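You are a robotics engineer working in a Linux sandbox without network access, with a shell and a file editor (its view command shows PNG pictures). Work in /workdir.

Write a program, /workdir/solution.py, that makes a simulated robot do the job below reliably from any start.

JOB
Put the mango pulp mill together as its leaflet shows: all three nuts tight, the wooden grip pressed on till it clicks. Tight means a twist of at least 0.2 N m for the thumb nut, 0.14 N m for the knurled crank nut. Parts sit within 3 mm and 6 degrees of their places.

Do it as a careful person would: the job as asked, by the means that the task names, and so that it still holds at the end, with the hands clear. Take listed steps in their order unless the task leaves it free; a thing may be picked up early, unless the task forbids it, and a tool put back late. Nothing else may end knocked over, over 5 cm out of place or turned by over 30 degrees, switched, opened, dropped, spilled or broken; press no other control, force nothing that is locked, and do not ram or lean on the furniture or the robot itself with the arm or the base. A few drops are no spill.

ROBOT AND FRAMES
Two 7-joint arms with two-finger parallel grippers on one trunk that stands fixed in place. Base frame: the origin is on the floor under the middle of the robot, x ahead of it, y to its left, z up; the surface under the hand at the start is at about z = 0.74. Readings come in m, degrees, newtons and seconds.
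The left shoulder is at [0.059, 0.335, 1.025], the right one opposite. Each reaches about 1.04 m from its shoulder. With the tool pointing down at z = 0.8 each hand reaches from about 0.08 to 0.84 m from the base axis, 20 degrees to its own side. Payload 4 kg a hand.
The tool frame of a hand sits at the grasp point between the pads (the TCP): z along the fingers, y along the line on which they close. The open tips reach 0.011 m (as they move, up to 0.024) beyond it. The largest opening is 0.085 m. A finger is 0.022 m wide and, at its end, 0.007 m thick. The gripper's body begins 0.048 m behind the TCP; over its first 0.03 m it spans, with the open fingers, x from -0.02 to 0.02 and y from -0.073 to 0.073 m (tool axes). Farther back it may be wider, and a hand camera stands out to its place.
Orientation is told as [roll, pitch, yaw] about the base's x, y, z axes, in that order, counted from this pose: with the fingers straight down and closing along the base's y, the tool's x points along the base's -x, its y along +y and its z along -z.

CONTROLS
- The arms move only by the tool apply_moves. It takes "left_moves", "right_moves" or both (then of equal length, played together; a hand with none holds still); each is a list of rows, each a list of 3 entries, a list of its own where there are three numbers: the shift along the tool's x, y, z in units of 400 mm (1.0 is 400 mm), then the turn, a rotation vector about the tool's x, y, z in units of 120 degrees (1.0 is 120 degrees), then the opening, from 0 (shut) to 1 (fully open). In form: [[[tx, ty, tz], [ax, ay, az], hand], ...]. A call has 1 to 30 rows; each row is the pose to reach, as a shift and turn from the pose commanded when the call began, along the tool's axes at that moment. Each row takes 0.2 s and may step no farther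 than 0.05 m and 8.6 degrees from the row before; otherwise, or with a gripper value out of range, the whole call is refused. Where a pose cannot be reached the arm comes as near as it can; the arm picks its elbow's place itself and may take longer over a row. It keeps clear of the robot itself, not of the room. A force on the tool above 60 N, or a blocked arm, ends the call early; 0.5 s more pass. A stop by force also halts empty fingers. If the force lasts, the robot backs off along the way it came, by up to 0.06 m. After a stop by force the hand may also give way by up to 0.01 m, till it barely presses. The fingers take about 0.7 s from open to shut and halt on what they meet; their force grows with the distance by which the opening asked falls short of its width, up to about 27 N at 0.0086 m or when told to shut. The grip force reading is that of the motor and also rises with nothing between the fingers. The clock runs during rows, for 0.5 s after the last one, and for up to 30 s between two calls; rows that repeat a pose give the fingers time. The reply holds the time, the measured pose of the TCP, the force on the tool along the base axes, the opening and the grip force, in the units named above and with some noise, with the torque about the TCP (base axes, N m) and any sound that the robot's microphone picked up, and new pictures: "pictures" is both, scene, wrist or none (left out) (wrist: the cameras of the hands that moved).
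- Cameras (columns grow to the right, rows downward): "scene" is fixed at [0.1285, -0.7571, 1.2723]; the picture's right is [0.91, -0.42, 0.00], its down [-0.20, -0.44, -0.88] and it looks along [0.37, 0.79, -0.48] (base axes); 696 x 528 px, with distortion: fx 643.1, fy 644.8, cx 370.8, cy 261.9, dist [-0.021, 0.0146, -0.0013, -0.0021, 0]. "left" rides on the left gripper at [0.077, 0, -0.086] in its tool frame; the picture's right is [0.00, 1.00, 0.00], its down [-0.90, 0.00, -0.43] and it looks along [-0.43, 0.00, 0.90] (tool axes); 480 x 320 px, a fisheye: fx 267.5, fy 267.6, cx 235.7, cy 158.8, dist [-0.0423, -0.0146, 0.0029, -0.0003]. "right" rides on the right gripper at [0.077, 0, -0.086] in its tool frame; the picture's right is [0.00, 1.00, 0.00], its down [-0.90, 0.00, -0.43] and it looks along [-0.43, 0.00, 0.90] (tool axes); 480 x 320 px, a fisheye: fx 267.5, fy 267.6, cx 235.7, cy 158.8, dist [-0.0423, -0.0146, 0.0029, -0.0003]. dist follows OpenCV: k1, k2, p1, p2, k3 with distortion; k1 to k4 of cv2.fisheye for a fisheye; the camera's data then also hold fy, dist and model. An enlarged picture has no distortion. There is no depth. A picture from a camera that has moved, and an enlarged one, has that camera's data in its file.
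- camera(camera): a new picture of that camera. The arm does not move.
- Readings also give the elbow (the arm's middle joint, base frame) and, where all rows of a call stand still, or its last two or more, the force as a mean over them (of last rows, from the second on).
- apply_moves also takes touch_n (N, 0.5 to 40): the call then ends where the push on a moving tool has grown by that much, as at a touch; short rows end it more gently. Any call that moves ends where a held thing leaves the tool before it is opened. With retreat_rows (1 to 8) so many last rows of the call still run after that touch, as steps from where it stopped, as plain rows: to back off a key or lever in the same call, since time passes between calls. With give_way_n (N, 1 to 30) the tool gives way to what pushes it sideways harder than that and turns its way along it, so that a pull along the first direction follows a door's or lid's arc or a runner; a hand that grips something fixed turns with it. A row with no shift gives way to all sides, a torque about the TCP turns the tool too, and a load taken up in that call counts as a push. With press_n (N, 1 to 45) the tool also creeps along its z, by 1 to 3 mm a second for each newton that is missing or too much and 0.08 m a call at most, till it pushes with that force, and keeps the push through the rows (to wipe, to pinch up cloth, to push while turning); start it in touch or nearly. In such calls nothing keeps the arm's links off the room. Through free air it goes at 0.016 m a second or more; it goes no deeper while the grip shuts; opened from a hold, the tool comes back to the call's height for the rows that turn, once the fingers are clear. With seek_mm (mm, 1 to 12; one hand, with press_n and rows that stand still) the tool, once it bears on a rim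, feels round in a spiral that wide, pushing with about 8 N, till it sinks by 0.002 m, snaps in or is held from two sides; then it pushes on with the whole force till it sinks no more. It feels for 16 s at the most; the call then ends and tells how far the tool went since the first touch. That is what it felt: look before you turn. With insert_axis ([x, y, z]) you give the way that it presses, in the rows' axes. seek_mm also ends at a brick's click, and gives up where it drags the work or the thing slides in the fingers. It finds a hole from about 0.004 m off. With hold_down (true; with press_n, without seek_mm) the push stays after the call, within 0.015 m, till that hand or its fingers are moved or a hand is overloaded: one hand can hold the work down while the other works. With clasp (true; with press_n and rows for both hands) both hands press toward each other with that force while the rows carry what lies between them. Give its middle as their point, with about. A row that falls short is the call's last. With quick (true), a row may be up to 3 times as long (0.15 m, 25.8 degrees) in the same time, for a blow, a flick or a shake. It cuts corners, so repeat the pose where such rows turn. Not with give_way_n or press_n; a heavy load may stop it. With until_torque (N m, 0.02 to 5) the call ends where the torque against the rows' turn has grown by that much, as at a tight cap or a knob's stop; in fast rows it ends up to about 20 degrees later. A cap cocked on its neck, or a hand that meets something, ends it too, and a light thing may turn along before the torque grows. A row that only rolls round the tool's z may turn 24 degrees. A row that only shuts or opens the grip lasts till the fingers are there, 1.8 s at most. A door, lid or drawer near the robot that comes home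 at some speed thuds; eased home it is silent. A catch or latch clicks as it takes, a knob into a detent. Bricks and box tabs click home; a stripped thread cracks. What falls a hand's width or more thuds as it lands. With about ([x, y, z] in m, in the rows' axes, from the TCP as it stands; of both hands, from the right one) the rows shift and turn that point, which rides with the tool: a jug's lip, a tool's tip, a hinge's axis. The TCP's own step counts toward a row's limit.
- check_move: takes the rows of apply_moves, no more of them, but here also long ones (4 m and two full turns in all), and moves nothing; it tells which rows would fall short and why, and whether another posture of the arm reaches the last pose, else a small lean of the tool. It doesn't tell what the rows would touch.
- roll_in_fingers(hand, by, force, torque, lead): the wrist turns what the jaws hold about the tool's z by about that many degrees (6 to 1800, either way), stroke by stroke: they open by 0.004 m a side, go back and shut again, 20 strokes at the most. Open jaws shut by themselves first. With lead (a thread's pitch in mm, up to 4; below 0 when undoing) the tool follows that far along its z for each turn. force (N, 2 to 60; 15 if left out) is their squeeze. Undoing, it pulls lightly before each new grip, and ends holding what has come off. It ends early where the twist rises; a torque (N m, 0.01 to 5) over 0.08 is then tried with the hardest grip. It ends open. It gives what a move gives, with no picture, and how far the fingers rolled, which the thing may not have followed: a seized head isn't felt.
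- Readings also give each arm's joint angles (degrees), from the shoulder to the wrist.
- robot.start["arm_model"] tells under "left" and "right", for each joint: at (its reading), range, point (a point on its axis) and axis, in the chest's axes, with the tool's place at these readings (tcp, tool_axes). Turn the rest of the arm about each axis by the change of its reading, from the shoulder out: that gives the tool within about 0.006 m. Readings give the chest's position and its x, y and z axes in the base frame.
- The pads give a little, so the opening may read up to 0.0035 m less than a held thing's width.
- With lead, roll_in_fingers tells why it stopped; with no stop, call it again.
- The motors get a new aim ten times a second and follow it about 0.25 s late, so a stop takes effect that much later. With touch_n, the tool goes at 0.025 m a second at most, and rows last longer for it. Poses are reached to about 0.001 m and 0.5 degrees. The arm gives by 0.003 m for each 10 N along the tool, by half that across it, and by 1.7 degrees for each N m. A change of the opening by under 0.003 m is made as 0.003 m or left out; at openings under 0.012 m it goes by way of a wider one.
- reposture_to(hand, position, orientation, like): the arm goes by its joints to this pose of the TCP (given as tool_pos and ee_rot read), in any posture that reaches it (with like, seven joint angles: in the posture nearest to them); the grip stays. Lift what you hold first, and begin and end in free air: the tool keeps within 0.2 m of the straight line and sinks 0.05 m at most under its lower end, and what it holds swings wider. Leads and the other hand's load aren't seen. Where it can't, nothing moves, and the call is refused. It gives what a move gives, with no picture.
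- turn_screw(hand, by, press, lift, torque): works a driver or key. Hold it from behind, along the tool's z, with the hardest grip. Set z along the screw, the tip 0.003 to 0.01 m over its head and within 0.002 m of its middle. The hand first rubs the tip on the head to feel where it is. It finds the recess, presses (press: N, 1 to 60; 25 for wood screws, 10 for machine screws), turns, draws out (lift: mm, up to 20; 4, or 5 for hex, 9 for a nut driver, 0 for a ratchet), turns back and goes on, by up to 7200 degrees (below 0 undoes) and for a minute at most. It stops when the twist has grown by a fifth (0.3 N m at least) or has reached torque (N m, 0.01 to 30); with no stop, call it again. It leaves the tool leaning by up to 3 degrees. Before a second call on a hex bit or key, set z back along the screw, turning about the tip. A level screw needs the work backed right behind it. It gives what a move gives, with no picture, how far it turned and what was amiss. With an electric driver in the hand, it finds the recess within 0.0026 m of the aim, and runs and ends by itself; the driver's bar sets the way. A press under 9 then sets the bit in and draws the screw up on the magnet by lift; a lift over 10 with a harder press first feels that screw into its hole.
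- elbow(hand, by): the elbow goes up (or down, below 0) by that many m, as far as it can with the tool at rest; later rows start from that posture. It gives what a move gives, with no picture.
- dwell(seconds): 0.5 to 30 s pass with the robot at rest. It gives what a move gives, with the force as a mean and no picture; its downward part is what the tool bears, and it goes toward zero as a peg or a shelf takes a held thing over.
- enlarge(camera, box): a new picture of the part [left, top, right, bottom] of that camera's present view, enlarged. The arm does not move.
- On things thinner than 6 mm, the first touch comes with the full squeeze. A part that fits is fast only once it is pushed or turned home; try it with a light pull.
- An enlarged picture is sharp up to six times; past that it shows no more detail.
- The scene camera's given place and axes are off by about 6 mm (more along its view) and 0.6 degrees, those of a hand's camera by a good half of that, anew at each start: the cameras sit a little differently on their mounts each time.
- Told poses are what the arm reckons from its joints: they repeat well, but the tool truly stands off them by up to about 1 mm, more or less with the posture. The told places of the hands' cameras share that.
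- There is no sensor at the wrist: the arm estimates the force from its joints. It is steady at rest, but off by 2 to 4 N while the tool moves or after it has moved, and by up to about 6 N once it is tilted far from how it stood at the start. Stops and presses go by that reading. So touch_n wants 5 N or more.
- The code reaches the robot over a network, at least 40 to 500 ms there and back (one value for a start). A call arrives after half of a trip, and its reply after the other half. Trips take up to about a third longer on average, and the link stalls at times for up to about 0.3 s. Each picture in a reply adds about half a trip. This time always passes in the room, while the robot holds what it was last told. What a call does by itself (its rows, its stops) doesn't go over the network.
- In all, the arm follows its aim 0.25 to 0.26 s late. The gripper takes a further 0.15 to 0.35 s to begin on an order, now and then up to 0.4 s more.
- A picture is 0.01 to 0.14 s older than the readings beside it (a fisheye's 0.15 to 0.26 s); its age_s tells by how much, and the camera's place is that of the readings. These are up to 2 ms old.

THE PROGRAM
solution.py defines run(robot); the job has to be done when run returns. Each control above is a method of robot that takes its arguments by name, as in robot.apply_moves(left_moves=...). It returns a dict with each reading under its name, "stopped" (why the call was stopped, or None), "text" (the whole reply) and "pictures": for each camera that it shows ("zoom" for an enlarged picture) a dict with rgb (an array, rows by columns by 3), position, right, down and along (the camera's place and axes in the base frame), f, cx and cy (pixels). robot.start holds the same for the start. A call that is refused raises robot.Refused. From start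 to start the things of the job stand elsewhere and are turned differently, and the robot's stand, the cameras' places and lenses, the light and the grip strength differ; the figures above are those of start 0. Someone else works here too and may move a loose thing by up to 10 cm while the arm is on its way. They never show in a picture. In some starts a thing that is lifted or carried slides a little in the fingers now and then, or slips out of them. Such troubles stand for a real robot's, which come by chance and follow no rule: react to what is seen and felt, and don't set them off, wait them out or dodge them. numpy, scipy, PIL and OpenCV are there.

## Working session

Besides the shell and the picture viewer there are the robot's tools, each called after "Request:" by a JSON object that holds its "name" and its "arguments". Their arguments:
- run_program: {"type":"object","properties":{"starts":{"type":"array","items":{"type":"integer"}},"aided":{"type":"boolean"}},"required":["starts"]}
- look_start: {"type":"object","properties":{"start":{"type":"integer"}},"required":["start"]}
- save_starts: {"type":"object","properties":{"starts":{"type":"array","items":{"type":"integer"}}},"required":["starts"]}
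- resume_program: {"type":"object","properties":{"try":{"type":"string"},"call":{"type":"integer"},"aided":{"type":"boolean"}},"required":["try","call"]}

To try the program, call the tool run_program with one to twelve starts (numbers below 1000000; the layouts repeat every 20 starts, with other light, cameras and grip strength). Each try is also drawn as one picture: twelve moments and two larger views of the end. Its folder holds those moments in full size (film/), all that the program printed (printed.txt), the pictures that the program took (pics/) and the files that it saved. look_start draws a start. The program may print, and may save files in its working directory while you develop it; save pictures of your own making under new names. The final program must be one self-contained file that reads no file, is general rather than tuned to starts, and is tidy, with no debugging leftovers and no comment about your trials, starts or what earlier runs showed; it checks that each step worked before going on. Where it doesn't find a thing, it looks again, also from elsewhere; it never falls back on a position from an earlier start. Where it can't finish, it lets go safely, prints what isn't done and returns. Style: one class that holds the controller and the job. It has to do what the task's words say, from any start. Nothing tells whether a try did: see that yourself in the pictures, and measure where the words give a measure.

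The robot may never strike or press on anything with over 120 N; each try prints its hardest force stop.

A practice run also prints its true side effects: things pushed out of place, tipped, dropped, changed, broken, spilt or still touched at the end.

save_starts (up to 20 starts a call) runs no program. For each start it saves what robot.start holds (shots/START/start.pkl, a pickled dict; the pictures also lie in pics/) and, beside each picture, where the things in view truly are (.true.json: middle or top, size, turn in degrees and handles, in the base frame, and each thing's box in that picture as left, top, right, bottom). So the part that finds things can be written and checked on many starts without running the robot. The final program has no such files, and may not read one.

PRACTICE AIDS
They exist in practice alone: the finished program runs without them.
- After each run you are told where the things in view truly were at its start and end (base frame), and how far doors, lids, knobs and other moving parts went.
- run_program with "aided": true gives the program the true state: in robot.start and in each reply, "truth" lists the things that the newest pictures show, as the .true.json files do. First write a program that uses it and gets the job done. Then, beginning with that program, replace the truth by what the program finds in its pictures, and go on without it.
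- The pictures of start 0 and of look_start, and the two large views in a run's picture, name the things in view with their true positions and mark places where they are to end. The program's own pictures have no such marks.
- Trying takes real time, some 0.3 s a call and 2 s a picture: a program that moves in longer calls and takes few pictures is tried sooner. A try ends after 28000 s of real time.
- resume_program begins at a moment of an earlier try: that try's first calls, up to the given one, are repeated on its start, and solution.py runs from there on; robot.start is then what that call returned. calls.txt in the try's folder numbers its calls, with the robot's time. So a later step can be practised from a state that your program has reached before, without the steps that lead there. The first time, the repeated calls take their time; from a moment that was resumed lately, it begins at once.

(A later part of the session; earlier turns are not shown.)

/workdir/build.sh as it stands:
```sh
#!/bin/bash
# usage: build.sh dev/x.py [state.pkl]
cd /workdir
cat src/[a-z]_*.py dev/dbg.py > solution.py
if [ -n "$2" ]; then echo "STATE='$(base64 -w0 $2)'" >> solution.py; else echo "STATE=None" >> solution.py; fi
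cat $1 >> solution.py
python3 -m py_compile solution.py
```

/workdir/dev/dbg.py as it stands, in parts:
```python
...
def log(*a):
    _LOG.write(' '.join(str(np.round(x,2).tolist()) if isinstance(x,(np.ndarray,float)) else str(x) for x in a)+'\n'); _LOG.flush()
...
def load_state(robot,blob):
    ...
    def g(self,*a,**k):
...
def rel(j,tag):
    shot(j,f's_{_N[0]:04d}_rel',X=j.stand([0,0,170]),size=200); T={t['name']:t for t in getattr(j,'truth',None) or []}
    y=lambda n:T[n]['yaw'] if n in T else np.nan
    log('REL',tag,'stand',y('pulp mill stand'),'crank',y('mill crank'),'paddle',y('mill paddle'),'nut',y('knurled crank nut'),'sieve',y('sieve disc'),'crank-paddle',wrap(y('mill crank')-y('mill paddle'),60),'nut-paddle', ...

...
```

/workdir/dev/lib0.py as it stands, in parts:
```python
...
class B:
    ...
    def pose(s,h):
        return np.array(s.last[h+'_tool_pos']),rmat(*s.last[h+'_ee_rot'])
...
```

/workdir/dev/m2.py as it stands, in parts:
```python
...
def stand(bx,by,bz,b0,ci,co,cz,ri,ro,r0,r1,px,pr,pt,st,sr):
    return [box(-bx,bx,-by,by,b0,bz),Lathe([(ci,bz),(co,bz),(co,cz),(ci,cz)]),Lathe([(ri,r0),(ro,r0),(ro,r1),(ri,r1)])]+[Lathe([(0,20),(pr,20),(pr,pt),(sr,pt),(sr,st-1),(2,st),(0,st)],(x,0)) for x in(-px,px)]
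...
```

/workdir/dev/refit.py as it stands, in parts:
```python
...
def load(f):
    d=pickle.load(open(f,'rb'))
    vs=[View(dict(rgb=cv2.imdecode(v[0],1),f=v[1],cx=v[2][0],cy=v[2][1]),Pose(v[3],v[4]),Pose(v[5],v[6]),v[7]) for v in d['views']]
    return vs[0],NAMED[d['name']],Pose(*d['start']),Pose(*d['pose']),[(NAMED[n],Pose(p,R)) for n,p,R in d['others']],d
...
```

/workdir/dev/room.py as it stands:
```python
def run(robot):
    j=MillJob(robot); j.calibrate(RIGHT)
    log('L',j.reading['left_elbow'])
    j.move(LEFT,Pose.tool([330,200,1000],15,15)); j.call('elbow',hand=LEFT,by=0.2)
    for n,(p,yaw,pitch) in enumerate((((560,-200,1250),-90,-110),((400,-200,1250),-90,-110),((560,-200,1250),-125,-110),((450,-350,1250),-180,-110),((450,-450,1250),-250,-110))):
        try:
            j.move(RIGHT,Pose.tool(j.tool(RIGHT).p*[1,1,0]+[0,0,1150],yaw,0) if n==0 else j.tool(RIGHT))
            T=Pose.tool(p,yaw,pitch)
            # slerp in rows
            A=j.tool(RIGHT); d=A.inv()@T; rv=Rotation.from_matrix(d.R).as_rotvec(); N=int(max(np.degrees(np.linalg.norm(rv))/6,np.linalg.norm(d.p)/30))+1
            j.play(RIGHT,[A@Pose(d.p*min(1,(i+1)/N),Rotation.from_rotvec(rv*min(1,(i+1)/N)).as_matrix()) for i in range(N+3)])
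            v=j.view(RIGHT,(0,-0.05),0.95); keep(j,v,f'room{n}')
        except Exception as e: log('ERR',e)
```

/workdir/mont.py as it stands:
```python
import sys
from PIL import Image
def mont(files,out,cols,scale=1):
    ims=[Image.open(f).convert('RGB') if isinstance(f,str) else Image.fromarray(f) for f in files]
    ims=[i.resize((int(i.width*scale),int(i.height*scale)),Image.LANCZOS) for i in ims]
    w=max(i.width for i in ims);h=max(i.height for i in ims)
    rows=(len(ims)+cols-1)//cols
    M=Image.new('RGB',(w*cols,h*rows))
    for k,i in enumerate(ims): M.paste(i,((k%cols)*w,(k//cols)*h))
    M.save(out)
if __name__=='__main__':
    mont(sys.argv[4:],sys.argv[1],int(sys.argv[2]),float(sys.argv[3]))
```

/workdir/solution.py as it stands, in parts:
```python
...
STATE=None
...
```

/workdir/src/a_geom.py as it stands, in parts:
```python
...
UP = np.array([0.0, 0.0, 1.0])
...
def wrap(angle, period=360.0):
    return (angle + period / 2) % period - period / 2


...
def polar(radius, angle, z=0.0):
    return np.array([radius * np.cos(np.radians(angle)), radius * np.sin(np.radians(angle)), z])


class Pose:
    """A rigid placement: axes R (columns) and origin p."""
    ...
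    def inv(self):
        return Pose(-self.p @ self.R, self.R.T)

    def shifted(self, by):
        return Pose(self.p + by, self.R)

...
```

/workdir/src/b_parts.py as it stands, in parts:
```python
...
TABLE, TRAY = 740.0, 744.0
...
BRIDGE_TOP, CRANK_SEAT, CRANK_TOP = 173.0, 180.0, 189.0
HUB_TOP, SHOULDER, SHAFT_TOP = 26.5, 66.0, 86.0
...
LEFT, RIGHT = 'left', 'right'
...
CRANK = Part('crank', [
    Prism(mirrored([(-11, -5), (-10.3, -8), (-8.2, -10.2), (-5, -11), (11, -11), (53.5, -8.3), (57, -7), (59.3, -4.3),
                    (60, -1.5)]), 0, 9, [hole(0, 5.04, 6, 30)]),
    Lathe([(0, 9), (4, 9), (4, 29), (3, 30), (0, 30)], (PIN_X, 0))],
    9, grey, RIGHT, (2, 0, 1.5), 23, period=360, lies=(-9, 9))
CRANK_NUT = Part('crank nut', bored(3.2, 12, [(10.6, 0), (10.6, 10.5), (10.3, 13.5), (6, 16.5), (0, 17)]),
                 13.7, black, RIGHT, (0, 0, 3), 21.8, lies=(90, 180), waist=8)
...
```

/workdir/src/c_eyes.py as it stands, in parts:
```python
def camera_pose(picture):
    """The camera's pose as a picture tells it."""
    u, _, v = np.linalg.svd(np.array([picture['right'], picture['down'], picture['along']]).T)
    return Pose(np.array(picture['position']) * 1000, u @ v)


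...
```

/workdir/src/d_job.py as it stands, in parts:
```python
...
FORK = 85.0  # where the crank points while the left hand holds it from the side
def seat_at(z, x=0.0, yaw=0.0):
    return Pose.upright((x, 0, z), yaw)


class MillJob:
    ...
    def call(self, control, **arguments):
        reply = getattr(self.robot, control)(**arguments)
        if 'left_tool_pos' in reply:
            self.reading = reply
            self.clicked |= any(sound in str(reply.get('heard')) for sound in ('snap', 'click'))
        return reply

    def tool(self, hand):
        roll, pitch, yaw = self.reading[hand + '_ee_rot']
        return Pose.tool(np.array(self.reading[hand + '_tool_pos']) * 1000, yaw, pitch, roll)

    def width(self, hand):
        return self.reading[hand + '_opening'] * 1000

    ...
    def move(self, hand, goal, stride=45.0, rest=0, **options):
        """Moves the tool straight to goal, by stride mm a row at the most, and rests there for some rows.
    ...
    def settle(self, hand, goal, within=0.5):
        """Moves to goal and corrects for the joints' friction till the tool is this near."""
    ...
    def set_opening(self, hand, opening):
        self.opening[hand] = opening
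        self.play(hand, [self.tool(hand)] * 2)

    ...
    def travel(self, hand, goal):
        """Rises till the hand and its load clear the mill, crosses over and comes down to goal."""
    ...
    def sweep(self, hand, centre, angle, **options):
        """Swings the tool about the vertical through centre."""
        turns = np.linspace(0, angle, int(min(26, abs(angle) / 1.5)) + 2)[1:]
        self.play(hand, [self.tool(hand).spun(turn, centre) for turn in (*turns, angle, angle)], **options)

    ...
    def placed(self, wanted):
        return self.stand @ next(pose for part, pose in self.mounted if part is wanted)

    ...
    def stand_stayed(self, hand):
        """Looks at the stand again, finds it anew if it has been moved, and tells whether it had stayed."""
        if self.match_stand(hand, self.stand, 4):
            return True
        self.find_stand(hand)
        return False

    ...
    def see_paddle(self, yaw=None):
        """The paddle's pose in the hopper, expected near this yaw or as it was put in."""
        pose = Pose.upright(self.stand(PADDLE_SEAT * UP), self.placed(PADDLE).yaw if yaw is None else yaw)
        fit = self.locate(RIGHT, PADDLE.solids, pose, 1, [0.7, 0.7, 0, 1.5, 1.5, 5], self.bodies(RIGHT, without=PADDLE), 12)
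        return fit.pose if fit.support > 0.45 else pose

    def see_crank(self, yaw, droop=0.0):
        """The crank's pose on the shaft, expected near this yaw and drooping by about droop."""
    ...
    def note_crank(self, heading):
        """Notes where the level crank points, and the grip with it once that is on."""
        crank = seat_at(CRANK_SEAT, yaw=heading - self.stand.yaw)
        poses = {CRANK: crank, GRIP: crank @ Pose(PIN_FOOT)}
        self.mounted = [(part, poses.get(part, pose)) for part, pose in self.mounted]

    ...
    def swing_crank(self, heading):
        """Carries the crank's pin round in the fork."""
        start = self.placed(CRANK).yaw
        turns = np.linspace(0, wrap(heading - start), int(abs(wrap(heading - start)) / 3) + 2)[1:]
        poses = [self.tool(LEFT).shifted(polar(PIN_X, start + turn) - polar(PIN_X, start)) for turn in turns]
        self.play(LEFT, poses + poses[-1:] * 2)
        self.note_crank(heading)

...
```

```bash
cd /workdir && sed -i 's/enumerate((((560.*))):/enumerate((((540,-50,1250),-90,120),((360,-50,1250),-90,120),((360,-50,1330),-90,120),((600,-200,1250),-150,120),((600,-400,1250),-220,120))):/' dev/room.py && grep -n enumerate dev/room.py && ./build.sh dev/room.py
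```

```text
5:    for n,(p,yaw,pitch) in enumerate((((540,-50,1250),-90,120),((360,-50,1250),-90,120),((360,-50,1330),-90,120),((600,-200,1250),-150,120),((600,-400,1250),-220,120))):
```

Request:
{"name": "run_program", "arguments": {"starts": [13,19]}}

```text
start 13: the program ran to its end; ended at 41 s after 20 calls; force stops 0; side effects: none; picture: runs/021_start13/film.png
truly, at the start (base frame, m): pulp mill stand middle [0.428, -0.081, 0.832], turned -169.0 degrees; pulp cup middle [0.3, 0.085, 0.773], turned -91.0 degrees; mill hopper middle [0.457, 0.208, 0.779], turned -91.0 degrees; sieve disc middle [0.312, 0.21, 0.752], turned -91.0 degrees; mill paddle middle [0.43, 0.076, 0.787], turned -91.0 degrees; shaft sleeve middle [0.395, -0.232, 0.755], turned -87.0 degrees; mill bridge middle [0.474, -0.313, 0.772], turned -87.0 degrees; mill crank middle [0.4, -0.331, 0.759], turned -87.0 degrees; thumb nut middle [0.275, -0.243, 0.753], turned -87.0 degrees; thumb nut middle [0.279, -0.313, 0.753], turned -87.0 degrees; knurled crank nut middle [0.283, -0.393, 0.752], turned -87.0 degrees; crank grip middle [0.344, -0.405, 0.761], turned -87.0 degrees; mill crank tray middle [0.374, -0.318, 0.754], turned -87.0 degrees; pulp mill leaflet middle [0.694, -0.004, 0.873], turned -87.0 degrees; mill bowl tray middle [0.386, 0.154, 0.747], turned -91.0 degrees
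truly, at the end (base frame, m): pulp mill stand middle [0.428, -0.081, 0.832], turned -169.0 degrees; pulp cup middle [0.3, 0.085, 0.773], turned -91.0 degrees; mill hopper middle [0.457, 0.208, 0.779], turned -91.0 degrees; sieve disc middle [0.312, 0.21, 0.752], turned -91.0 degrees; mill paddle middle [0.43, 0.076, 0.787], turned -91.0 degrees; shaft sleeve middle [0.395, -0.232, 0.755], turned -87.0 degrees; mill bridge middle [0.474, -0.313, 0.772], turned -87.0 degrees; mill crank middle [0.4, -0.331, 0.759], turned -87.0 degrees; thumb nut middle [0.275, -0.243, 0.753], turned -87.0 degrees; thumb nut middle [0.279, -0.313, 0.753], turned -87.0 degrees; knurled crank nut middle [0.283, -0.393, 0.752], turned -87.0 degrees; crank grip middle [0.344, -0.405, 0.761], turned -87.0 degrees; mill bowl tray middle [0.386, 0.154, 0.747], turned -91.0 degrees; pulp mill leaflet middle [0.694, -0.004, 0.873], turned -87.0 degrees

start 19: the program ran to its end; ended at 26 s after 19 calls; force stops 0; side effects: none; picture: runs/021_start19/film.png
truly, at the start (base frame, m): pulp mill stand middle [0.35, 0.024, 0.832], turned 169.0 degrees; pulp cup middle [0.312, 0.2, 0.773], turned -85.0 degrees; mill hopper middle [0.456, 0.337, 0.779], turned -85.0 degrees; sieve disc middle [0.312, 0.325, 0.752], turned -85.0 degrees; mill paddle middle [0.442, 0.203, 0.787], turned -85.0 degrees; shaft sleeve middle [0.416, -0.134, 0.755], turned -98.0 degrees; mill bridge middle [0.479, -0.229, 0.772], turned -98.0 degrees; mill crank middle [0.402, -0.233, 0.759], turned -98.0 degrees; thumb nut middle [0.297, -0.123, 0.753], turned -98.0 degrees; thumb nut middle [0.287, -0.192, 0.753], turned -98.0 degrees; knurled crank nut middle [0.276, -0.271, 0.752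], turned -98.0 degrees; crank grip middle [0.333, -0.294, 0.761], turned -98.0 degrees; mill bowl tray middle [0.391, 0.276, 0.747], turned -85.0 degrees; pulp mill leaflet middle [0.705, -0.006, 0.873], turned -94.0 degrees; mill crank tray middle [0.38, -0.215, 0.754], turned -98.0 degrees
truly, at the end (base frame, m): pulp mill stand middle [0.35, 0.024, 0.832], turned 169.0 degrees; pulp cup middle [0.312, 0.2, 0.773], turned -85.0 degrees; mill hopper middle [0.456, 0.337, 0.779], turned -85.0 degrees; sieve disc middle [0.312, 0.325, 0.752], turned -85.0 degrees; mill paddle middle [0.442, 0.203, 0.787], turned -85.0 degrees; shaft sleeve middle [0.416, -0.134, 0.755], turned -98.0 degrees; mill bridge middle [0.479, -0.229, 0.772], turned -98.0 degrees; mill crank middle [0.402, -0.233, 0.759], turned -98.0 degrees; thumb nut middle [0.297, -0.123, 0.753], turned -98.0 degrees; thumb nut middle [0.287, -0.192, 0.753], turned -98.0 degrees; knurled crank nut middle [0.276, -0.271, 0.752], turned -98.0 degrees; crank grip middle [0.333, -0.294, 0.761], turned -98.0 degrees; mill bowl tray middle [0.391, 0.276, 0.747], turned -85.0 degrees
```

```bash
cd /workdir && cut -c1-220 runs/021_start13/log.txt; python3 mont.py v/a.png 4 0.8 runs/021_start13/k_room*.jpg runs/021_start19/k_room[012].jpg; python3 -c "
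import cv2;print(cv2.imread('runs/021_start13/k_room0.jpg').shape)"
```

```text
  #1 t6 r apply  (415.4 -335.7 1083.2 | 0.1 5.5 -165.7) F [-0.3, -0.5, 0.8] Mz 0.11 w 85.0 j67 75 19 el 77 -328 1445
  #2 t12 r apply  (400.0 -289.3 1069.5 | 0.3 9.8 -15.0) F [0.4, -2.0, -1.1] Mz -0.05 w 85.0 j67 88 167 el 142 -303 1437
L [0.2651, 0.3089, 1.3921]
  #4 t14 l apply  (329.9 199.8 999.8 | 0.0 14.6 15.0) F [0.3, 0.2, 1.1] Mz 0.06 w 85.0 j67 76 135 el 170 385 1427
  #5 t16 l elbow {'by': 0.2} (330.1 199.8 999.8 | 0.1 14.7 14.9) F [0.9, 0.1, 0.7] Mz -0.02 w 85.0 j67 76 139 el 161 366 1432 left hand out of reach, approached as far as the arm can: row 1
  #6 t19 r apply  (399.5 -289.1 1150.1 | 0.0 -0.2 -89.9) F [1.1, 0.8, -1.2] Mz 0.0 w 85.0 j67 93 85 el 87 -322 1445
  #7 t25 r apply  (540.1 -50.8 1250.1 | -0.5 -60.0 -89.5) F [5.4, -2.2, 6.9] Mz 0.84 w 85.0 j67 104 140 el 342 -376 1333
  #9 t26 r apply  (540.0 -50.8 1250.3 | -0.5 -60.0 -89.5) F [5.4, -2.1, 6.9] Mz 0.85 w 85.0 j67 104 140 el 342 -376 1333
  #10 t29 r apply  (359.7 -49.9 1249.5 | -0.5 -60.0 -89.5) F [4.7, 0.1, 6.1] Mz 0.58 w 85.0 j67 105 162 el 267 -396 1385
  #12 t30 r apply  (359.9 -49.9 1249.5 | -0.5 -60.0 -89.5) F [4.7, 0.1, 6.0] Mz 0.58 w 85.0 j67 105 162 el 267 -396 1385
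  #13 t32 r apply  (359.4 -49.9 1330.2 | 0.8 -59.7 -90.7) F [4.7, -3.0, 5.4] Mz 0.54 w 85.0 j67 105 144 el 181 -378 1425
  #15 t34 r apply  (359.5 -50.0 1330.1 | 0.8 -59.7 -90.6) F [4.5, -3.0, 5.5] Mz 0.52 w 85.0 j67 105 144 el 181 -378 1425
  #16 t37 r apply  (599.5 -200.7 1250.5 | 0.9 -60.1 -150.9) F [2.9, -0.8, 3.6] Mz 0.28 w 85.0 j67 100 176 el 263 -371 1391
  #18 t39 r apply  (599.6 -200.8 1250.4 | 0.9 -60.1 -150.8) F [3.0, -0.8, 3.7] Mz 0.28 w 85.0 j67 100 176 el 264 -371 1391
  #19 t40 r apply  (599.4 -261.1 1250.1 | 0.6 -60.1 -170.3) F [3.0, 0.3, 2.9] Mz 0.22 w 85.0 j67 105 175 el 251 -304 1399 right hand out of reach, approached as far as the arm can: row 4 (row 4: joint 5, 7 at its end (1 
(480, 480, 3)
```

View /workdir/v/a.png

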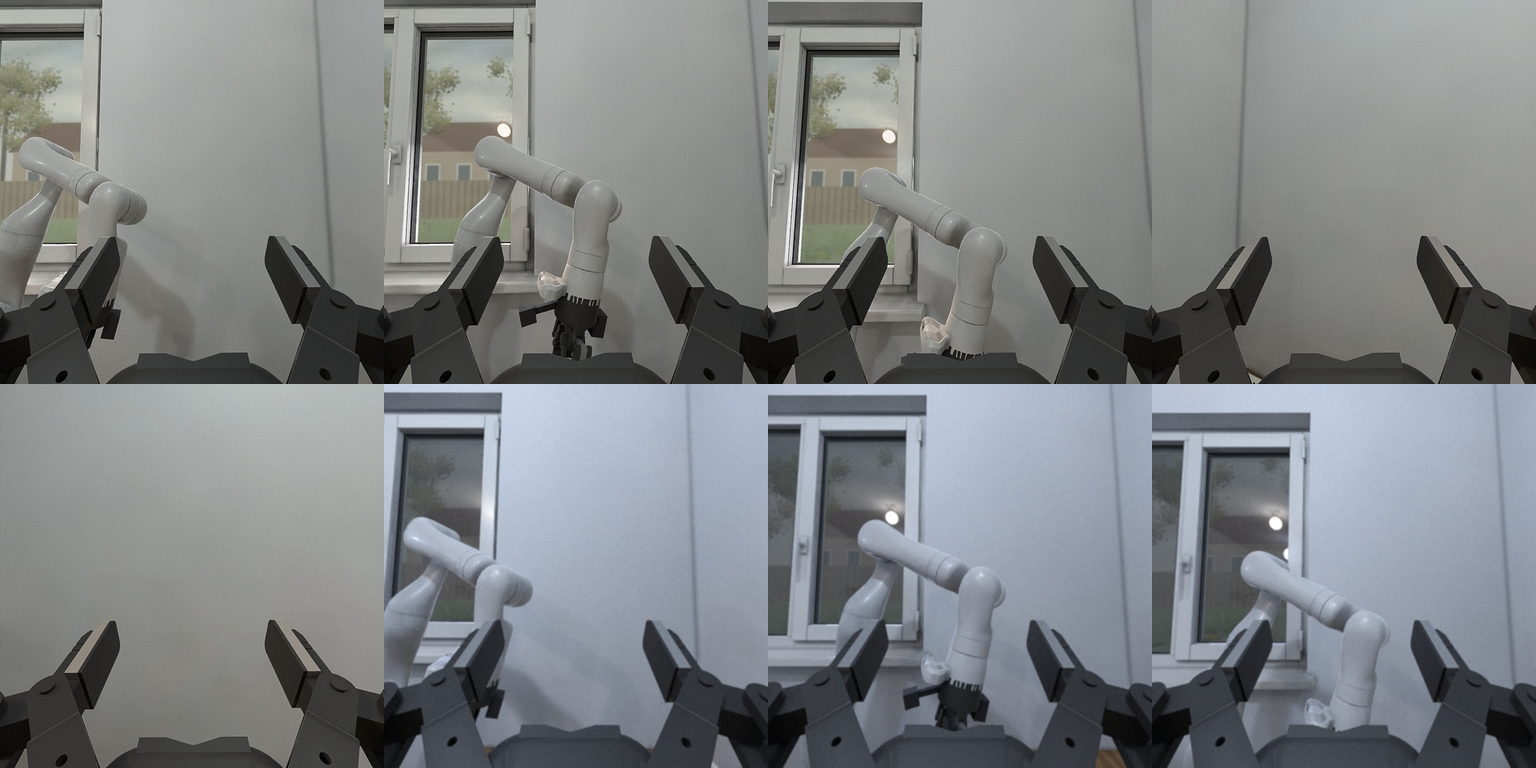

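```bash
cd /workdir && cat > /tmp/tri.py <<'E'
import pickle,numpy as np,cv2
def ray(run,n,u,v):
    f,c,p,R,*_=pickle.load(open(f'/workdir/runs/{run}/k_room{n}.pkl','rb')); return p,R@np.r_[(np.array([u,v])-c)/f,1]
def edge(run,n,row,lo,hi):
    im=cv2.GaussianBlur(cv2.imread(f'/workdir/runs/{run}/k_room{n}.jpg',0).astype(float),(0,0),1); g=np.abs(np.diff(im[row-5:row+5].mean(0))); return lo+g[lo:hi].argmax()+.5
def tri(run,a,b):
    (p,d),(q,e)=[ray(run,n,edge(run,n,row,lo,hi),row) for n,row,lo,hi in (a,b)]
    t=np.linalg.solve(np.c_[d[:2],-e[:2]],(q-p)[:2]); print(run,p+t[0]*d,q+t[1]*e)
tri('021_start13',(0,100,124,135),(1,100,186,198)); tri('021_start13',(0,100,390,420),(1,100,455,478))
tri('021_start19',(0,100,144,154),(1,100,197,208)); tri('021_start19',(0,100,370,400),(1,100,425,455))
E
python3 /tmp/tri.py; python3 mont.py v/a.png 5 0.65 $(for s in $(seq 0 19); do echo shots/$s/pics/000_left.png; done)
```

```text
021_start13 [ 218.24578612  523.45164702 1771.2891671 ] [ 218.24578612  523.45164702 1768.52431752]
021_start13 [1002.30036943  513.28604912 1757.33045163] [1002.30036943  513.28604912 1754.56560205]
021_start19 [ 223.29538339  622.26540964 1827.61917695] [ 223.29538339  622.26540964 1837.1239944 ]
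021_start19 [ 990.49717837  619.74807529 1831.81634355] [ 990.49717837  619.74807529 1837.07694568]
```

View /workdir/v/a.png

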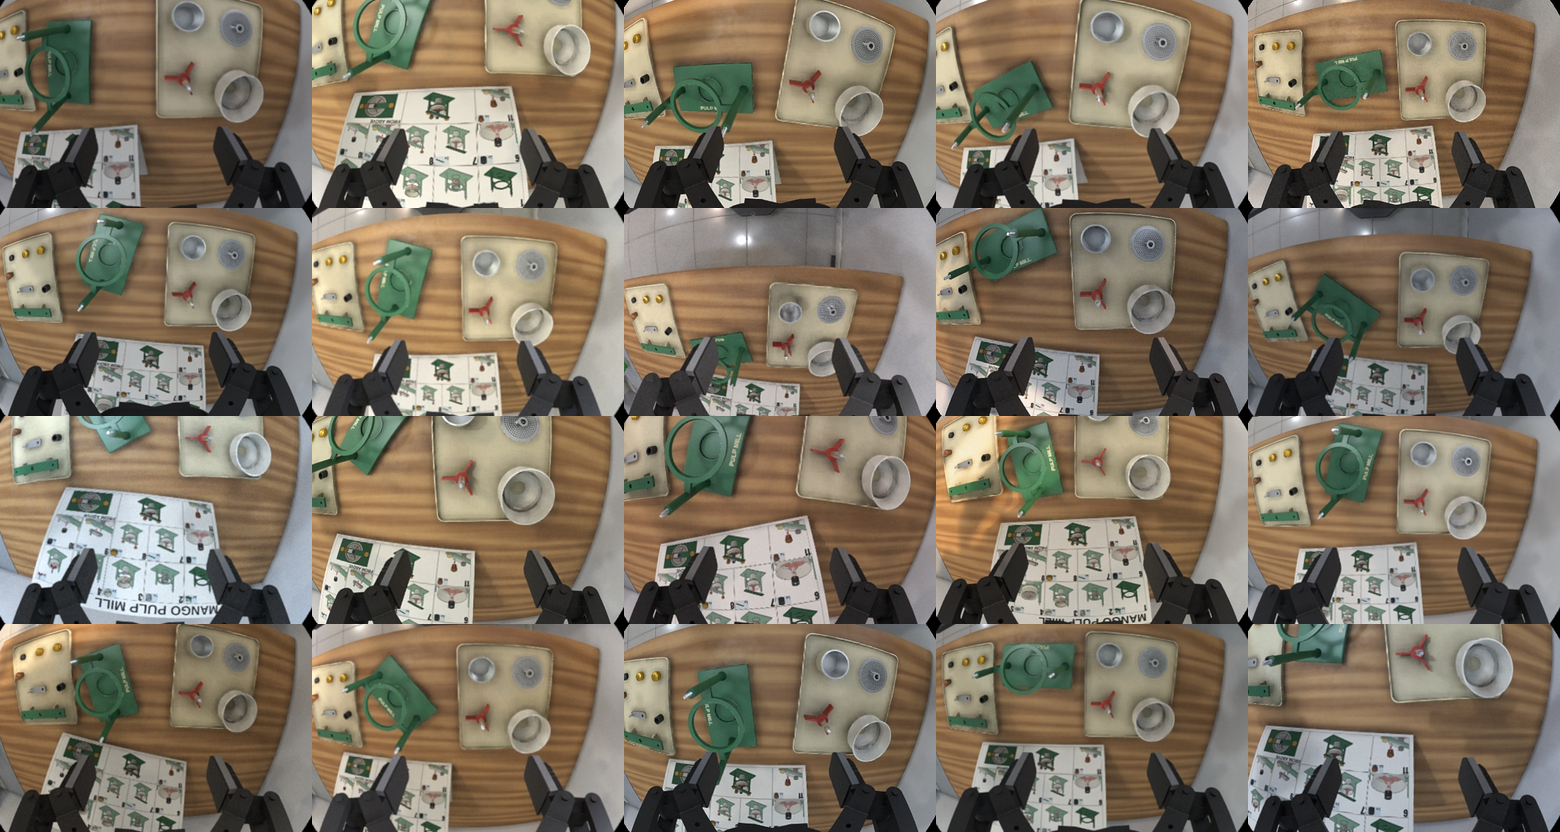

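```bash
cd /workdir && cat > /tmp/wall.py <<'E'
import pickle,numpy as np,cv2,json
exec(open('/workdir/src/a_geom.py').read()); exec(open('/workdir/src/c_eyes.py').read())
ims=[]
for s in range(20):
    st=pickle.load(open(f'/workdir/shots/{s}/start.pkl','rb')); p=st['pictures']['left']; C=camera_pose(p)
    xs=np.arange(250,800,4.); ys=np.arange(300,800,2.)
    P=np.stack([*np.meshgrid(xs,ys),np.full((len(ys),len(xs)),740.)],-1); v=C.inv()(P)
    K=np.array([[p['f'],0,p['cx']],[0,p['fy'],p['cy']],[0,0,1]])
    u=cv2.fisheye.projectPoints(v.reshape(-1,1,3),np.zeros(3),np.zeros(3),K,np.array(p['dist']))[0].reshape(len(ys),len(xs),2).astype(np.float32)
    im=cv2.remap(p['rgb'],u,None,1).astype(float); ok=im.sum(2)>60
    br=(im[...,0]/(im[...,2]+1)>1.25)&ok; gr=(im[...,0]/(im[...,2]+1)<1.15)&(im.min(2)>70)
    e=[]
    for i in range(len(xs)):
        k=[k for k in range(8,len(ys)-12) if br[k-8:k-1,i].all() and gr[k+2:k+12,i].all()]
        if k: e.append((xs[i],ys[k[-1]]-1))
    e=np.array(e); e=e[np.abs(e[:,1]-np.median(e[:,1]))<25]; c=np.polyfit(e[:,0],e[:,1],1)
    T={t['name']:t for c_ in('scene','left','right') for t in json.load(open(f'/workdir/shots/{s}/pics/000_{c_}.true.json'))['things']}
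    print(s,len(e),'edge at x=400: %.0f slope %.1f deg'%(np.polyval(c,400),np.degrees(c[0])),'stand',T['pulp mill stand']['centre'][:2],'hopper',T['mill hopper']['centre'][:2],'d %.0f'%(np.polyval(c,400)-1e3*T['pulp mill stand']['centre'][1]),'elbow0',st['left_elbow'])
E
python3 /tmp/wall.py; for r in runs/020_start18 runs/020_start19; do grep -a ' l ' $r/log.txt | grep -a -o '#[0-9]* t[0-9]* l .*el [0-9-]* [0-9-]* [0-9]*' | awk '$(NF-1)>440' | sed 's/F \[.*j67/j67/' | cut -c1-150; echo; done
```

```text
0 128 edge at x=400: 615 slope -0.2 deg stand [0.506, -0.012] hopper [0.572, 0.374] d 627 elbow0 [0.2529, 0.3569, 1.3979]
1 133 edge at x=400: 664 slope 0.1 deg stand [0.408, 0.047] hopper [0.456, 0.423] d 617 elbow0 [0.241, 0.3619, 1.403]
2 114 edge at x=400: 615 slope -0.5 deg stand [0.575, 0.016] hopper [0.608, 0.353] d 599 elbow0 [0.28, 0.3728, 1.381]
3 114 edge at x=400: 563 slope -0.4 deg stand [0.598, -0.035] hopper [0.608, 0.3] d 598 elbow0 [0.275, 0.355, 1.3859]
4 125 edge at x=400: 509 slope -0.1 deg stand [0.509, -0.082] hopper [0.562, 0.239] d 591 elbow0 [0.1938, 0.2349, 1.4118]
5 127 edge at x=400: 561 slope -0.3 deg stand [0.43, -0.043] hopper [0.566, 0.279] d 604 elbow0 [0.218, 0.2741, 1.411]
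6 125 edge at x=400: 614 slope 0.1 deg stand [0.459, -0.007] hopper [0.565, 0.332] d 621 elbow0 [0.2131, 0.3831, 1.4131]
7 90 edge at x=400: 564 slope -0.4 deg stand [0.716, -0.039] hopper [0.708, 0.298] d 603 elbow0 [0.1741, 0.322, 1.4301]
8 126 edge at x=400: 670 slope -0.6 deg stand [0.42, 0.068] hopper [0.564, 0.394] d 602 elbow0 [0.202, 0.394, 1.416]
9 114 edge at x=400: 609 slope -0.5 deg stand [0.55, 0.01] hopper [0.612, 0.355] d 599 elbow0 [0.1459, 0.3291, 1.437]
10 130 edge at x=400: 563 slope -0.3 deg stand [0.37, -0.042] hopper [0.464, 0.304] d 605 elbow0 [0.2908, 0.2501, 1.3672]
11 131 edge at x=400: 621 slope 0.1 deg stand [0.364, 0.004] hopper [0.517, 0.323] d 617 elbow0 [0.252, 0.3859, 1.3949]
12 57 edge at x=400: 613 slope -0.1 deg stand [0.454, -0.016] hopper [0.508, 0.336] d 629 elbow0 [0.2949, 0.308, 1.3731]
13 138 edge at x=400: 507 slope 0.2 deg stand [0.428, -0.081] hopper [0.457, 0.208] d 588 elbow0 [0.2651, 0.3089, 1.3921]
14 127 edge at x=400: 561 slope -0.2 deg stand [0.421, -0.023] hopper [0.558, 0.278] d 584 elbow0 [0.2032, 0.3029, 1.4201]
15 137 edge at x=400: 561 slope 0.1 deg stand [0.463, -0.056] hopper [0.518, 0.294] d 617 elbow0 [0.215, 0.2641, 1.411]
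16 128 edge at x=400: 575 slope -0.2 deg stand [0.474, -0.04] hopper [0.557, 0.304] d 615 elbow0 [0.1981, 0.346, 1.422]
17 126 edge at x=400: 551 slope 0.0 deg stand [0.506, -0.039] hopper [0.561, 0.299] d 590 elbow0 [0.222, 0.2739, 1.4088]
18 138 edge at x=400: 615 slope -0.0 deg stand [0.383, 0.025] hopper [0.518, 0.333] d 590 elbow0 [0.1679, 0.3429, 1.4311]
19 127 edge at x=400: 611 slope 0.0 deg stand [0.35, 0.024] hopper [0.456, 0.337] d 587 elbow0 [0.259, 0.3498, 1.3949]
#85 t174 l apply  (482.9 382.3 966.2 | -10.1 0.0 35.2) j67 57 147 el 172 447 1413
#86 t177 l apply  (483.5 381.3 858.5 | -10.0 0.0 34.7) j67 39 142 el 231 476 1381
#88 t180 l apply  (484.3 381.0 843.1 | -10.0 0.0 35.2) j67 36 141 el 242 478 1374
#89 t182 l apply {'touch_n': 9} (486.7 377.3 820.2 | -10.0 0.0 35.2) j67 33 139 el 260 480 1363
#90 t184 l apply  (486.7 377.3 821.2 | -10.2 -0.0 35.2) j67 33 139 el 258 481 1364
#138 t284 l apply  (401.0 340.7 1068.7 | 0.0 10.2 14.9) j67 92 142 el 168 483 1401
#286 t964 l apply  (413.9 249.5 1059.5 | 0.3 -56.4 -95.0) j67 82 -54 el 177 465 1406
#287 t966 l apply  (399.5 222.9 1060.3 | -0.3 -74.9 -94.0) j67 82 -43 el 205 524 1369
#288 t968 l elbow {'by': 0.2} (399.5 222.8 1060.1 | -0.3 -74.8 -94.0) j67 92 -36 el 232 464 1385
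#289 t970 l apply  (394.4 162.9 948.8 | -0.4 -75.1 -94.1) j67 75 -20 el 314 481 1325
#290 t973 l apply  (391.0 118.4 949.4 | -0.4 -74.9 -94.1) j67 70 -18 el 322 460 1327
#291 t975 l apply {'touch_n': 8} (388.4 93.3 949.2 | 1.2 -75.2 -95.6) j67 68 -17 el 329 449 1326
#292 t977 l apply  (388.6 93.6 949.2 | 1.3 -75.2 -95.7) j67 68 -17 el 329 449 1326
#303 t1185 l apply  (409.2 86.9 948.7 | 1.2 -75.2 -95.7) j67 68 -20 el 336 443 1322
#305 t1188 l apply  (409.2 86.9 948.7 | 1.1 -75.2 -95.6) j67 68 -20 el 336 443 1321
#363 t1310 l apply  (409.5 86.4 949.2 | 0.5 -75.0 -95.3) j67 68 -20 el 336 442 1322
#364 t1313 l apply  (389.9 92.5 949.6 | 0.6 -75.0 -95.4) j67 68 -18 el 329 446 1327
#367 t1316 l apply  (389.5 92.6 949.5 | 0.5 -75.0 -95.4) j67 68 -18 el 329 447 1327
#368 t1318 l apply  (396.0 172.8 949.3 | 0.5 -75.0 -95.3) j67 76 -20 el 313 484 1324
#369 t1320 l apply  (398.0 223.4 1059.6 | -0.1 -75.0 -94.0) j67 92 -35 el 232 462 1385

#36 t51 l apply  (420.7 384.8 858.0 | -10.1 -0.1 35.1) j67 33 153 el 192 448 1407
#38 t53 l apply  (423.4 384.0 842.9 | -10.1 -0.1 35.1) j67 30 152 el 206 453 1400
#39 t55 l apply {'touch_n': 9} (425.3 381.1 820.4 | -10.1 -0.1 35.1) j67 26 150 el 227 459 1389
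#40 t56 l apply  (425.4 381.7 821.1 | -10.0 0.2 35.1) j67 27 150 el 227 459 1389
#96 t147 l apply  (401.3 339.7 1068.1 | -0.3 9.9 14.8) j67 92 142 el 167 483 1402
#240 t780 l apply  (391.2 249.0 1060.4 | 0.0 -56.6 -95.2) j67 84 -51 el 163 455 1413
#241 t782 l apply  (368.2 221.1 1059.8 | 0.2 -74.8 -95.1) j67 83 -40 el 190 513 1381
#242 t783 l elbow {'by': 0.2} (368.6 221.3 1059.4 | 0.2 -74.7 -95.1) j67 86 -37 el 200 494 1387
#243 t785 l apply  (361.6 162.7 948.6 | 0.4 -75.1 -95.5) j67 67 -21 el 288 527 1319
#244 t787 l apply  (358.9 117.0 949.5 | -0.7 -74.9 -94.6) j67 61 -19 el 304 506 1319
#245 t789 l apply {'touch_n': 8} (356.8 92.3 948.5 | -0.7 -74.9 -94.7) j67 58 -18 el 313 500 1315
#246 t790 l apply  (356.8 92.4 948.5 | -0.7 -74.9 -94.6) j67 58 -18 el 313 500 1315
#259 t1011 l apply  (397.7 63.9 948.4 | -0.8 -74.9 -94.6) j67 57 -22 el 335 479 1306
#261 t1012 l apply  (397.0 63.4 948.5 | -1.1 -75.0 -94.4) j67 57 -22 el 335 478 1306
#319 t1112 l apply  (397.6 64.2 948.6 | 0.2 -75.1 -95.4) j67 57 -22 el 335 480 1306
#320 t1118 l apply  (356.0 93.9 948.7 | 0.2 -75.1 -95.4) j67 58 -17 el 313 499 1315
#323 t1119 l apply  (356.0 93.8 948.8 | 0.2 -75.1 -95.4) j67 58 -17 el 313 499 1315
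#324 t1121 l apply  (363.8 174.6 949.1 | 0.3 -75.0 -95.4) j67 68 -22 el 285 530 1319
#325 t1123 l apply  (367.0 220.9 1059.7 | 0.2 -74.9 -95.4) j67 87 -36 el 200 493 1387
```

```bash
cd /workdir && ls runs/020_start19/state* runs/020_start18/state*; grep -a -B12 CENTRE_CRANK runs/020_start19/log.txt | cut -c1-230;  grep -a -B3 CENTRE_CRANK runs/020_start18/log.txt | cut -c1-230; sed -n 256,260p runs/020_start19/calls.txt; sed -n 300,304p runs/020_start18/calls.txt
```

```text
runs/020_start18/state_0009_0.pkl
runs/020_start18/state_0083_1.pkl
runs/020_start18/state_0102_2.pkl
runs/020_start18/state_0120_3.pkl
runs/020_start18/state_0139_4.pkl
runs/020_start18/state_0169_5.pkl
runs/020_start18/state_0190_6.pkl
runs/020_start18/state_0214_7.pkl
runs/020_start18/state_0243_8.pkl
runs/020_start18/state_0262_9.pkl
runs/020_start18/state_0374_10.pkl
runs/020_start18/state_0398_11.pkl
runs/020_start18/state_0415_11.pkl
runs/020_start19/state_0009_0.pkl
runs/020_start19/state_0033_1.pkl
runs/020_start19/state_0052_2.pkl
runs/020_start19/state_0078_3.pkl
runs/020_start19/state_0097_4.pkl
runs/020_start19/state_0128_5.pkl
runs/020_start19/state_0147_6.pkl
runs/020_start19/state_0171_7.pkl
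runs/020_start19/state_0197_8.pkl
runs/020_start19/state_0215_9.pkl
runs/020_start19/state_0330_10.pkl
runs/020_start19/state_0355_11.pkl
runs/020_start19/state_0364_11.pkl
  #248 t794 r apply  (350.8 25.2 962.1 | 0.3 -0.1 -60.0) F [1.5, 1.0, 0.9] Mz 0.24 w 30.4 j67 67 52 el 244 -245 1393
  #249 t862 r roll_ {'lead': 1.0, 'torque': 0.25, 'by': 1100.0} (350.2 26.0 960.6 | -0.9 -0.1 20.1) F [1.2, 1.5, -0.2] Mz 0.18 w 32.0 j67 77 -176 el 55 -56 1344 fingers rolled: 1000.0 strokes: 6
  #250 t863 r apply  (350.0 25.3 959.7 | 0.0 0.3 20.1) F [1.2, 2.2, -0.1] Mz 0.17 w 32.0 j67 78 -174 el 56 -53 1341
  #251 t923 r roll_ {'lead': 1.0, 'torque': 0.25, 'by': 1100.0} (349.6 25.3 957.3 | -0.6 -0.3 20.2) F [1.2, 0.6, 0.5] Mz 0.17 w 32.4 j67 76 -175 el 55 -58 1346 fingers rolled: 720.0 strokes: 5
  #252 t924 r apply  (350.1 25.0 957.9 | -0.1 -0.1 20.2) F [0.5, 1.0, -0.2] Mz 0.19 w 32.4 j67 77 -174 el 55 -54 1342
  #253 t986 r roll_ {'lead': 1.0, 'torque': 0.25, 'by': 1180.0} (349.5 25.1 957.0 | -0.4 -0.6 131.6) F [-0.3, 1.6, 0.0] Mz 0.11 w 32.8 j67 65 -85 el 126 -153 1401 fingers rolled: 450.0 strokes: 6 stopped: the twist at the wrist ro
  #254 t987 r apply  (350.2 25.9 957.0 | 0.2 -0.1 131.6) F [1.4, 1.6, 1.5] Mz 0.09 w 32.8 j67 66 -85 el 127 -150 1399
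  #255 t988 r apply  (350.8 24.9 957.1 | 0.1 -0.1 131.6) F [0.9, 1.7, 1.6] Mz 0.1 w 32.8 j67 66 -85 el 127 -150 1399
  #256 t1004 r roll_ {'lead': 1.0, 'torque': 0.25, 'by': 730.0} (349.3 25.7 957.7 | -0.1 0.2 131.4) F [0.0, 1.6, 0.5] Mz -0.03 w 33.2 j67 65 -87 el 128 -154 1401 fingers rolled: 44.0 strokes: 2 stopped: the twist at the wrist rose
LEAVE crank nut
  #257 t1006 r apply  (349.3 25.3 1007.6 | -0.1 0.2 131.3) F [0.6, 0.3, -1.9] Mz -0.08 w 33.2 j67 73 -88 el 121 -171 1410
  FIT117 crank nut (349.4 25.6 929.2 | 1.0 0.7 169.4) d [0.07, -0.29, 0.23] sup 0.84 n 81
CENTRE_CRANK
LEAVE crank nut
  #301 t1181 r apply  (382.5 23.9 1007.0 | -0.3 0.1 74.3) F [-0.1, 0.8, -0.9] Mz -0.09 w 32.4 j67 76 -136 el 120 -134 1392
  FIT132 crank nut (382.9 26.7 929.8 | 0.8 0.9 84.7) d [-0.47, -0.57, 0.84] sup 0.86 n 81
CENTRE_CRANK
256 1003.8 s roll_in_fingers
257 1005.6 s apply_moves
258 1005.7 s enlarge
259 1010.8 s apply_moves
260 1010.9 s enlarge
300 1179.1 s roll_in_fingers
301 1181.2 s apply_moves
302 1181.7 s enlarge
303 1185.2 s apply_moves
304 1185.6 s enlarge
```

```bash
cd /workdir && cat > dev/c1.py <<'E'
def lag_of(j,heading):
    side=FORK-180
    j.travel(RIGHT,Pose.tool(j.stand.p+polar(45,side,255),side)); j.stand_stayed(RIGHT)
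    crank=j.see_crank(heading); heading=crank.pose.yaw if crank.support>0.45 else heading
    paddle=j.see_paddle(heading-6); lag=wrap(heading-paddle.yaw,120); log('LAG',float(lag),'heading',float(heading)); rel(j,'seen')
    return heading,lag,paddle([0,0,SHOULDER])[:2]
def run(robot):
    j=load_state(robot,STATE); j.opening={LEFT:11,RIGHT:34}; j.held[RIGHT]=None; j.mounted.append((CRANK_NUT,seat_at(CRANK_TOP))); j.note_crank(j.placed(CRANK).yaw)
    j.set_opening(LEFT,0); heading=j.placed(CRANK).yaw
    for trial in range(3):
        heading,lag,axis=lag_of(j,heading); j.note_crank(heading)
        if abs(lag)<2: break
        grasp=CRANK_NUT.grasp(Pose([*axis,TABLE+CRANK_TOP]),-140); j.opening[RIGHT]=34
        j.travel(RIGHT,grasp.shifted(45*UP)); j.settle(RIGHT,grasp.shifted(18*UP),1.0); j.move(RIGHT,grasp,stride=4,touch_n=9); j.settle(RIGHT,grasp,0.7); j.set_opening(RIGHT,0); rel(j,'gripped')
        j.sweep(RIGHT,j.tool(RIGHT).p,90); rel(j,'eased')
        j.swing_crank(heading-lag); heading-=lag
        j.sweep(RIGHT,j.tool(RIGHT).p,-45); rel(j,'half')
        j.sweep(RIGHT,j.tool(RIGHT).p,-45); rel(j,'back')
        for k in range(2):
            j.call('roll_in_fingers',hand=RIGHT,by=400,lead=1.0,torque=0.25); j.opening[RIGHT]=j.width(RIGHT); rel(j,'tight')
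E
./build.sh dev/c1.py runs/020_start19/state_0215_9.pkl
```

```text
(no output)
```

Request:
{"name": "resume_program", "arguments": {"try": "020_start19", "call": 258, "aided": true}}

```text
start 19: the program ran to its end; ended at 1098 s after 29 calls; force stops 0; side effects: pm crank is still touched; picture: runs/022_start19/film.png
truly, at the start (base frame, m): pulp mill stand middle [0.35, 0.024, 0.832], turned 169.0 degrees; pulp cup middle [0.312, 0.2, 0.773], turned -85.0 degrees; mill hopper middle [0.456, 0.337, 0.779], turned -85.0 degrees; sieve disc middle [0.312, 0.325, 0.752], turned -85.0 degrees; mill paddle middle [0.442, 0.203, 0.787], turned -85.0 degrees; shaft sleeve middle [0.416, -0.134, 0.755], turned -98.0 degrees; mill bridge middle [0.479, -0.229, 0.772], turned -98.0 degrees; mill crank middle [0.402, -0.233, 0.759], turned -98.0 degrees; thumb nut middle [0.297, -0.123, 0.753], turned -98.0 degrees; thumb nut middle [0.287, -0.192, 0.753], turned -98.0 degrees; knurled crank nut middle [0.276, -0.271, 0.752], turned -98.0 degrees; crank grip middle [0.333, -0.294, 0.761], turned -98.0 degrees; mill bowl tray middle [0.391, 0.276, 0.747], turned -85.0 degrees; pulp mill leaflet middle [0.705, -0.006, 0.873], turned -94.0 degrees; mill crank tray middle [0.38, -0.215, 0.754], turned -98.0 degrees
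truly, at the end (base frame, m): pulp mill stand middle [0.35, 0.024, 0.832], turned 169.0 degrees; pulp cup middle [0.349, 0.023, 0.783], turned -86.0 degrees; mill hopper middle [0.35, 0.024, 0.854], turned -87.0 degrees; sieve disc middle [0.35, 0.025, 0.858], turned -84.0 degrees; mill paddle middle [0.356, 0.018, 0.896], turned -50.0 degrees; shaft sleeve middle [0.349, 0.025, 0.893], turned -129.0 degrees; mill bridge middle [0.35, 0.024, 0.909], turned -11.0 degrees; mill crank middle [0.359, 0.048, 0.935], turned 69.0 degrees; thumb nut middle [0.271, 0.039, 0.922], turned -128.0 degrees; thumb nut middle [0.428, 0.009, 0.922], turned -129.0 degrees; knurled crank nut middle [0.35, 0.026, 0.937], turned -19.0 degrees; crank grip middle [0.333, -0.294, 0.761], turned -98.0 degrees; mill bowl tray middle [0.391, 0.276, 0.747], turned -85.0 degrees; mill crank tray middle [0.38, -0.215, 0.754], turned -98.0 degrees; pulp mill leaflet middle [0.705, -0.006, 0.873], turned -94.0 degrees
```

```bash
cd /workdir; cut -c1-240 runs/022_start19/log.txt
```

```text
  #216 t1007 l apply  (356.9 92.5 948.5 | -0.5 -74.9 -94.8) F [3.4, -0.4, 2.2] Mz -0.83 w 8.0 j67 58 -18 el 313 500 1315
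  #217 t1012 r apply  (345.3 -18.3 995.6 | 0.1 0.0 -95.1) F [1.9, 2.3, 0.5] Mz 0.14 w 33.2 j67 68 38 el 149 -234 1425
  FIT108 stand (349.6 23.5 740.0 | 0.0 0.0 169.4) d [-0.31, -0.15, 0.0] sup 0.97 n 65
  FIT109 crank (349.8 24.0 920.0 | 1.5 0.5 86.7) d [0.15, 0.51, 0.0] sup 0.46 n 165
  FIT110 paddle (349.7 24.6 853.9 | -0.1 0.2 71.4) d [-0.12, 0.25, 0.0] sup 1.00 n 4
LAG 15.27 heading 86.71
REL seen stand 169.0 crank 84.0 paddle -48.0 nut -64.0 sieve -84.0 crank-paddle 12.0 nut-paddle -16.0
  #222 t1019 r apply  (349.2 24.4 1001.2 | 0.0 -0.1 -139.8) F [0.9, 0.7, -0.7] Mz 0.13 w 33.2 j67 71 -7 el 152 -197 1413
  #223 t1020 r apply  (349.7 24.8 974.2 | 0.0 -0.1 -139.8) F [0.8, 1.8, 1.3] Mz 0.3 w 33.2 j67 67 -6 el 154 -186 1409
  #224 t1022 r apply {'touch_n': 9} (350.0 24.8 957.3 | 0.0 -0.1 -140.3) F [1.3, 1.0, 2.0] Mz 0.3 w 33.2 j67 64 -6 el 158 -181 1406
  #225 t1023 r apply  (349.9 25.1 957.5 | -0.1 -0.1 -140.2) F [0.9, 1.8, 1.7] Mz 0.33 w 21.6 j67 64 -6 el 158 -181 1406
REL gripped stand 169.0 crank 84.0 paddle -48.0 nut -64.0 sieve -84.0 crank-paddle 12.0 nut-paddle -16.0
  #227 t1030 r apply  (350.8 24.3 957.9 | 0.2 -0.4 -50.4) F [3.5, -1.1, 0.7] Mz 0.15 w 21.6 j67 64 75 el 191 -209 1406
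REL eased stand 169.0 crank 85.0 paddle -47.0 nut 16.0 sieve -84.0 crank-paddle 12.0 nut-paddle 63.0
SWING_CRANK
  #229 t1032 l apply  (370.3 89.5 948.5 | 0.0 -75.0 -95.3) F [1.4, -0.9, 2.6] Mz -0.68 w 7.6 j67 58 -19 el 318 496 1313
REL swung stand 169.0 crank 69.0 paddle -50.0 nut 16.0 sieve -84.0 crank-paddle -1.0 nut-paddle 66.0
  #231 t1039 r apply  (349.4 25.2 957.7 | 0.0 -0.3 -94.7) F [2.3, 1.7, 0.5] Mz 0.31 w 21.6 j67 64 35 el 176 -195 1406
REL half stand 169.0 crank 66.0 paddle -53.0 nut -17.0 sieve -84.0 crank-paddle -1.0 nut-paddle 36.0
  #233 t1045 r apply  (349.1 25.3 957.6 | -0.2 -0.3 -139.7) F [-1.7, 2.3, 0.8] Mz 0.46 w 21.6 j67 64 -5 el 159 -181 1406
REL back stand 169.0 crank 66.0 paddle -53.0 nut -18.0 sieve -84.0 crank-paddle -1.0 nut-paddle 35.0
  #235 t1076 r roll_ {'by': 400, 'lead': 1.0, 'torque': 0.25} (349.5 25.6 957.4 | -0.2 -0.8 170.6) F [1.1, 2.0, 0.4] Mz 0.24 w 32.8 j67 65 -48 el 137 -160 1402 fingers rolled: 213.0 strokes: 4 stopped: the twist at the wrist rose to the tor
REL tight stand 169.0 crank 68.0 paddle -51.0 nut -20.0 sieve -84.0 crank-paddle -1.0 nut-paddle 31.0
  #237 t1088 r roll_ {'by': 400, 'lead': 1.0, 'torque': 0.25} (348.9 26.2 957.7 | -0.1 -0.8 160.8) F [1.8, 0.7, 1.0] Mz 0.05 w 33.2 j67 65 -57 el 134 -158 1401 fingers rolled: 2.0 strokes: 2 stopped: the twist at the wrist rose to the torqu
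REL tight stand 169.0 crank 70.0 paddle -49.0 nut -19.0 sieve -84.0 crank-paddle -1.0 nut-paddle 30.0
  #239 t1089 r apply  (348.5 25.9 993.1 | -0.2 -0.7 160.8) F [1.8, 2.5, -1.4] Mz 0.03 w 33.2 j67 71 -59 el 128 -170 1408
  #240 t1094 r apply  (345.6 -21.2 994.9 | -0.1 0.0 -95.2) F [2.5, 1.9, 0.1] Mz 0.1 w 33.2 j67 68 40 el 145 -231 1425
  FIT111 stand (349.7 23.3 740.0 | 0.0 0.0 169.4) d [0.08, -0.22, 0.0] sup 0.97 n 70
  FIT112 crank (349.9 24.5 920.1 | -1.0 -0.2 69.4) d [0.21, 1.21, 0.08] sup 0.61 n 166
  FIT113 paddle (350.0 24.4 853.9 | -0.2 0.1 69.8) d [-0.16, 0.2, 0.0] sup 1.00 n 6
LAG -0.41 heading 69.42
REL seen stand 169.0 crank 69.0 paddle -50.0 nut -19.0 sieve -84.0 crank-paddle -1.0 nut-paddle 31.0
```

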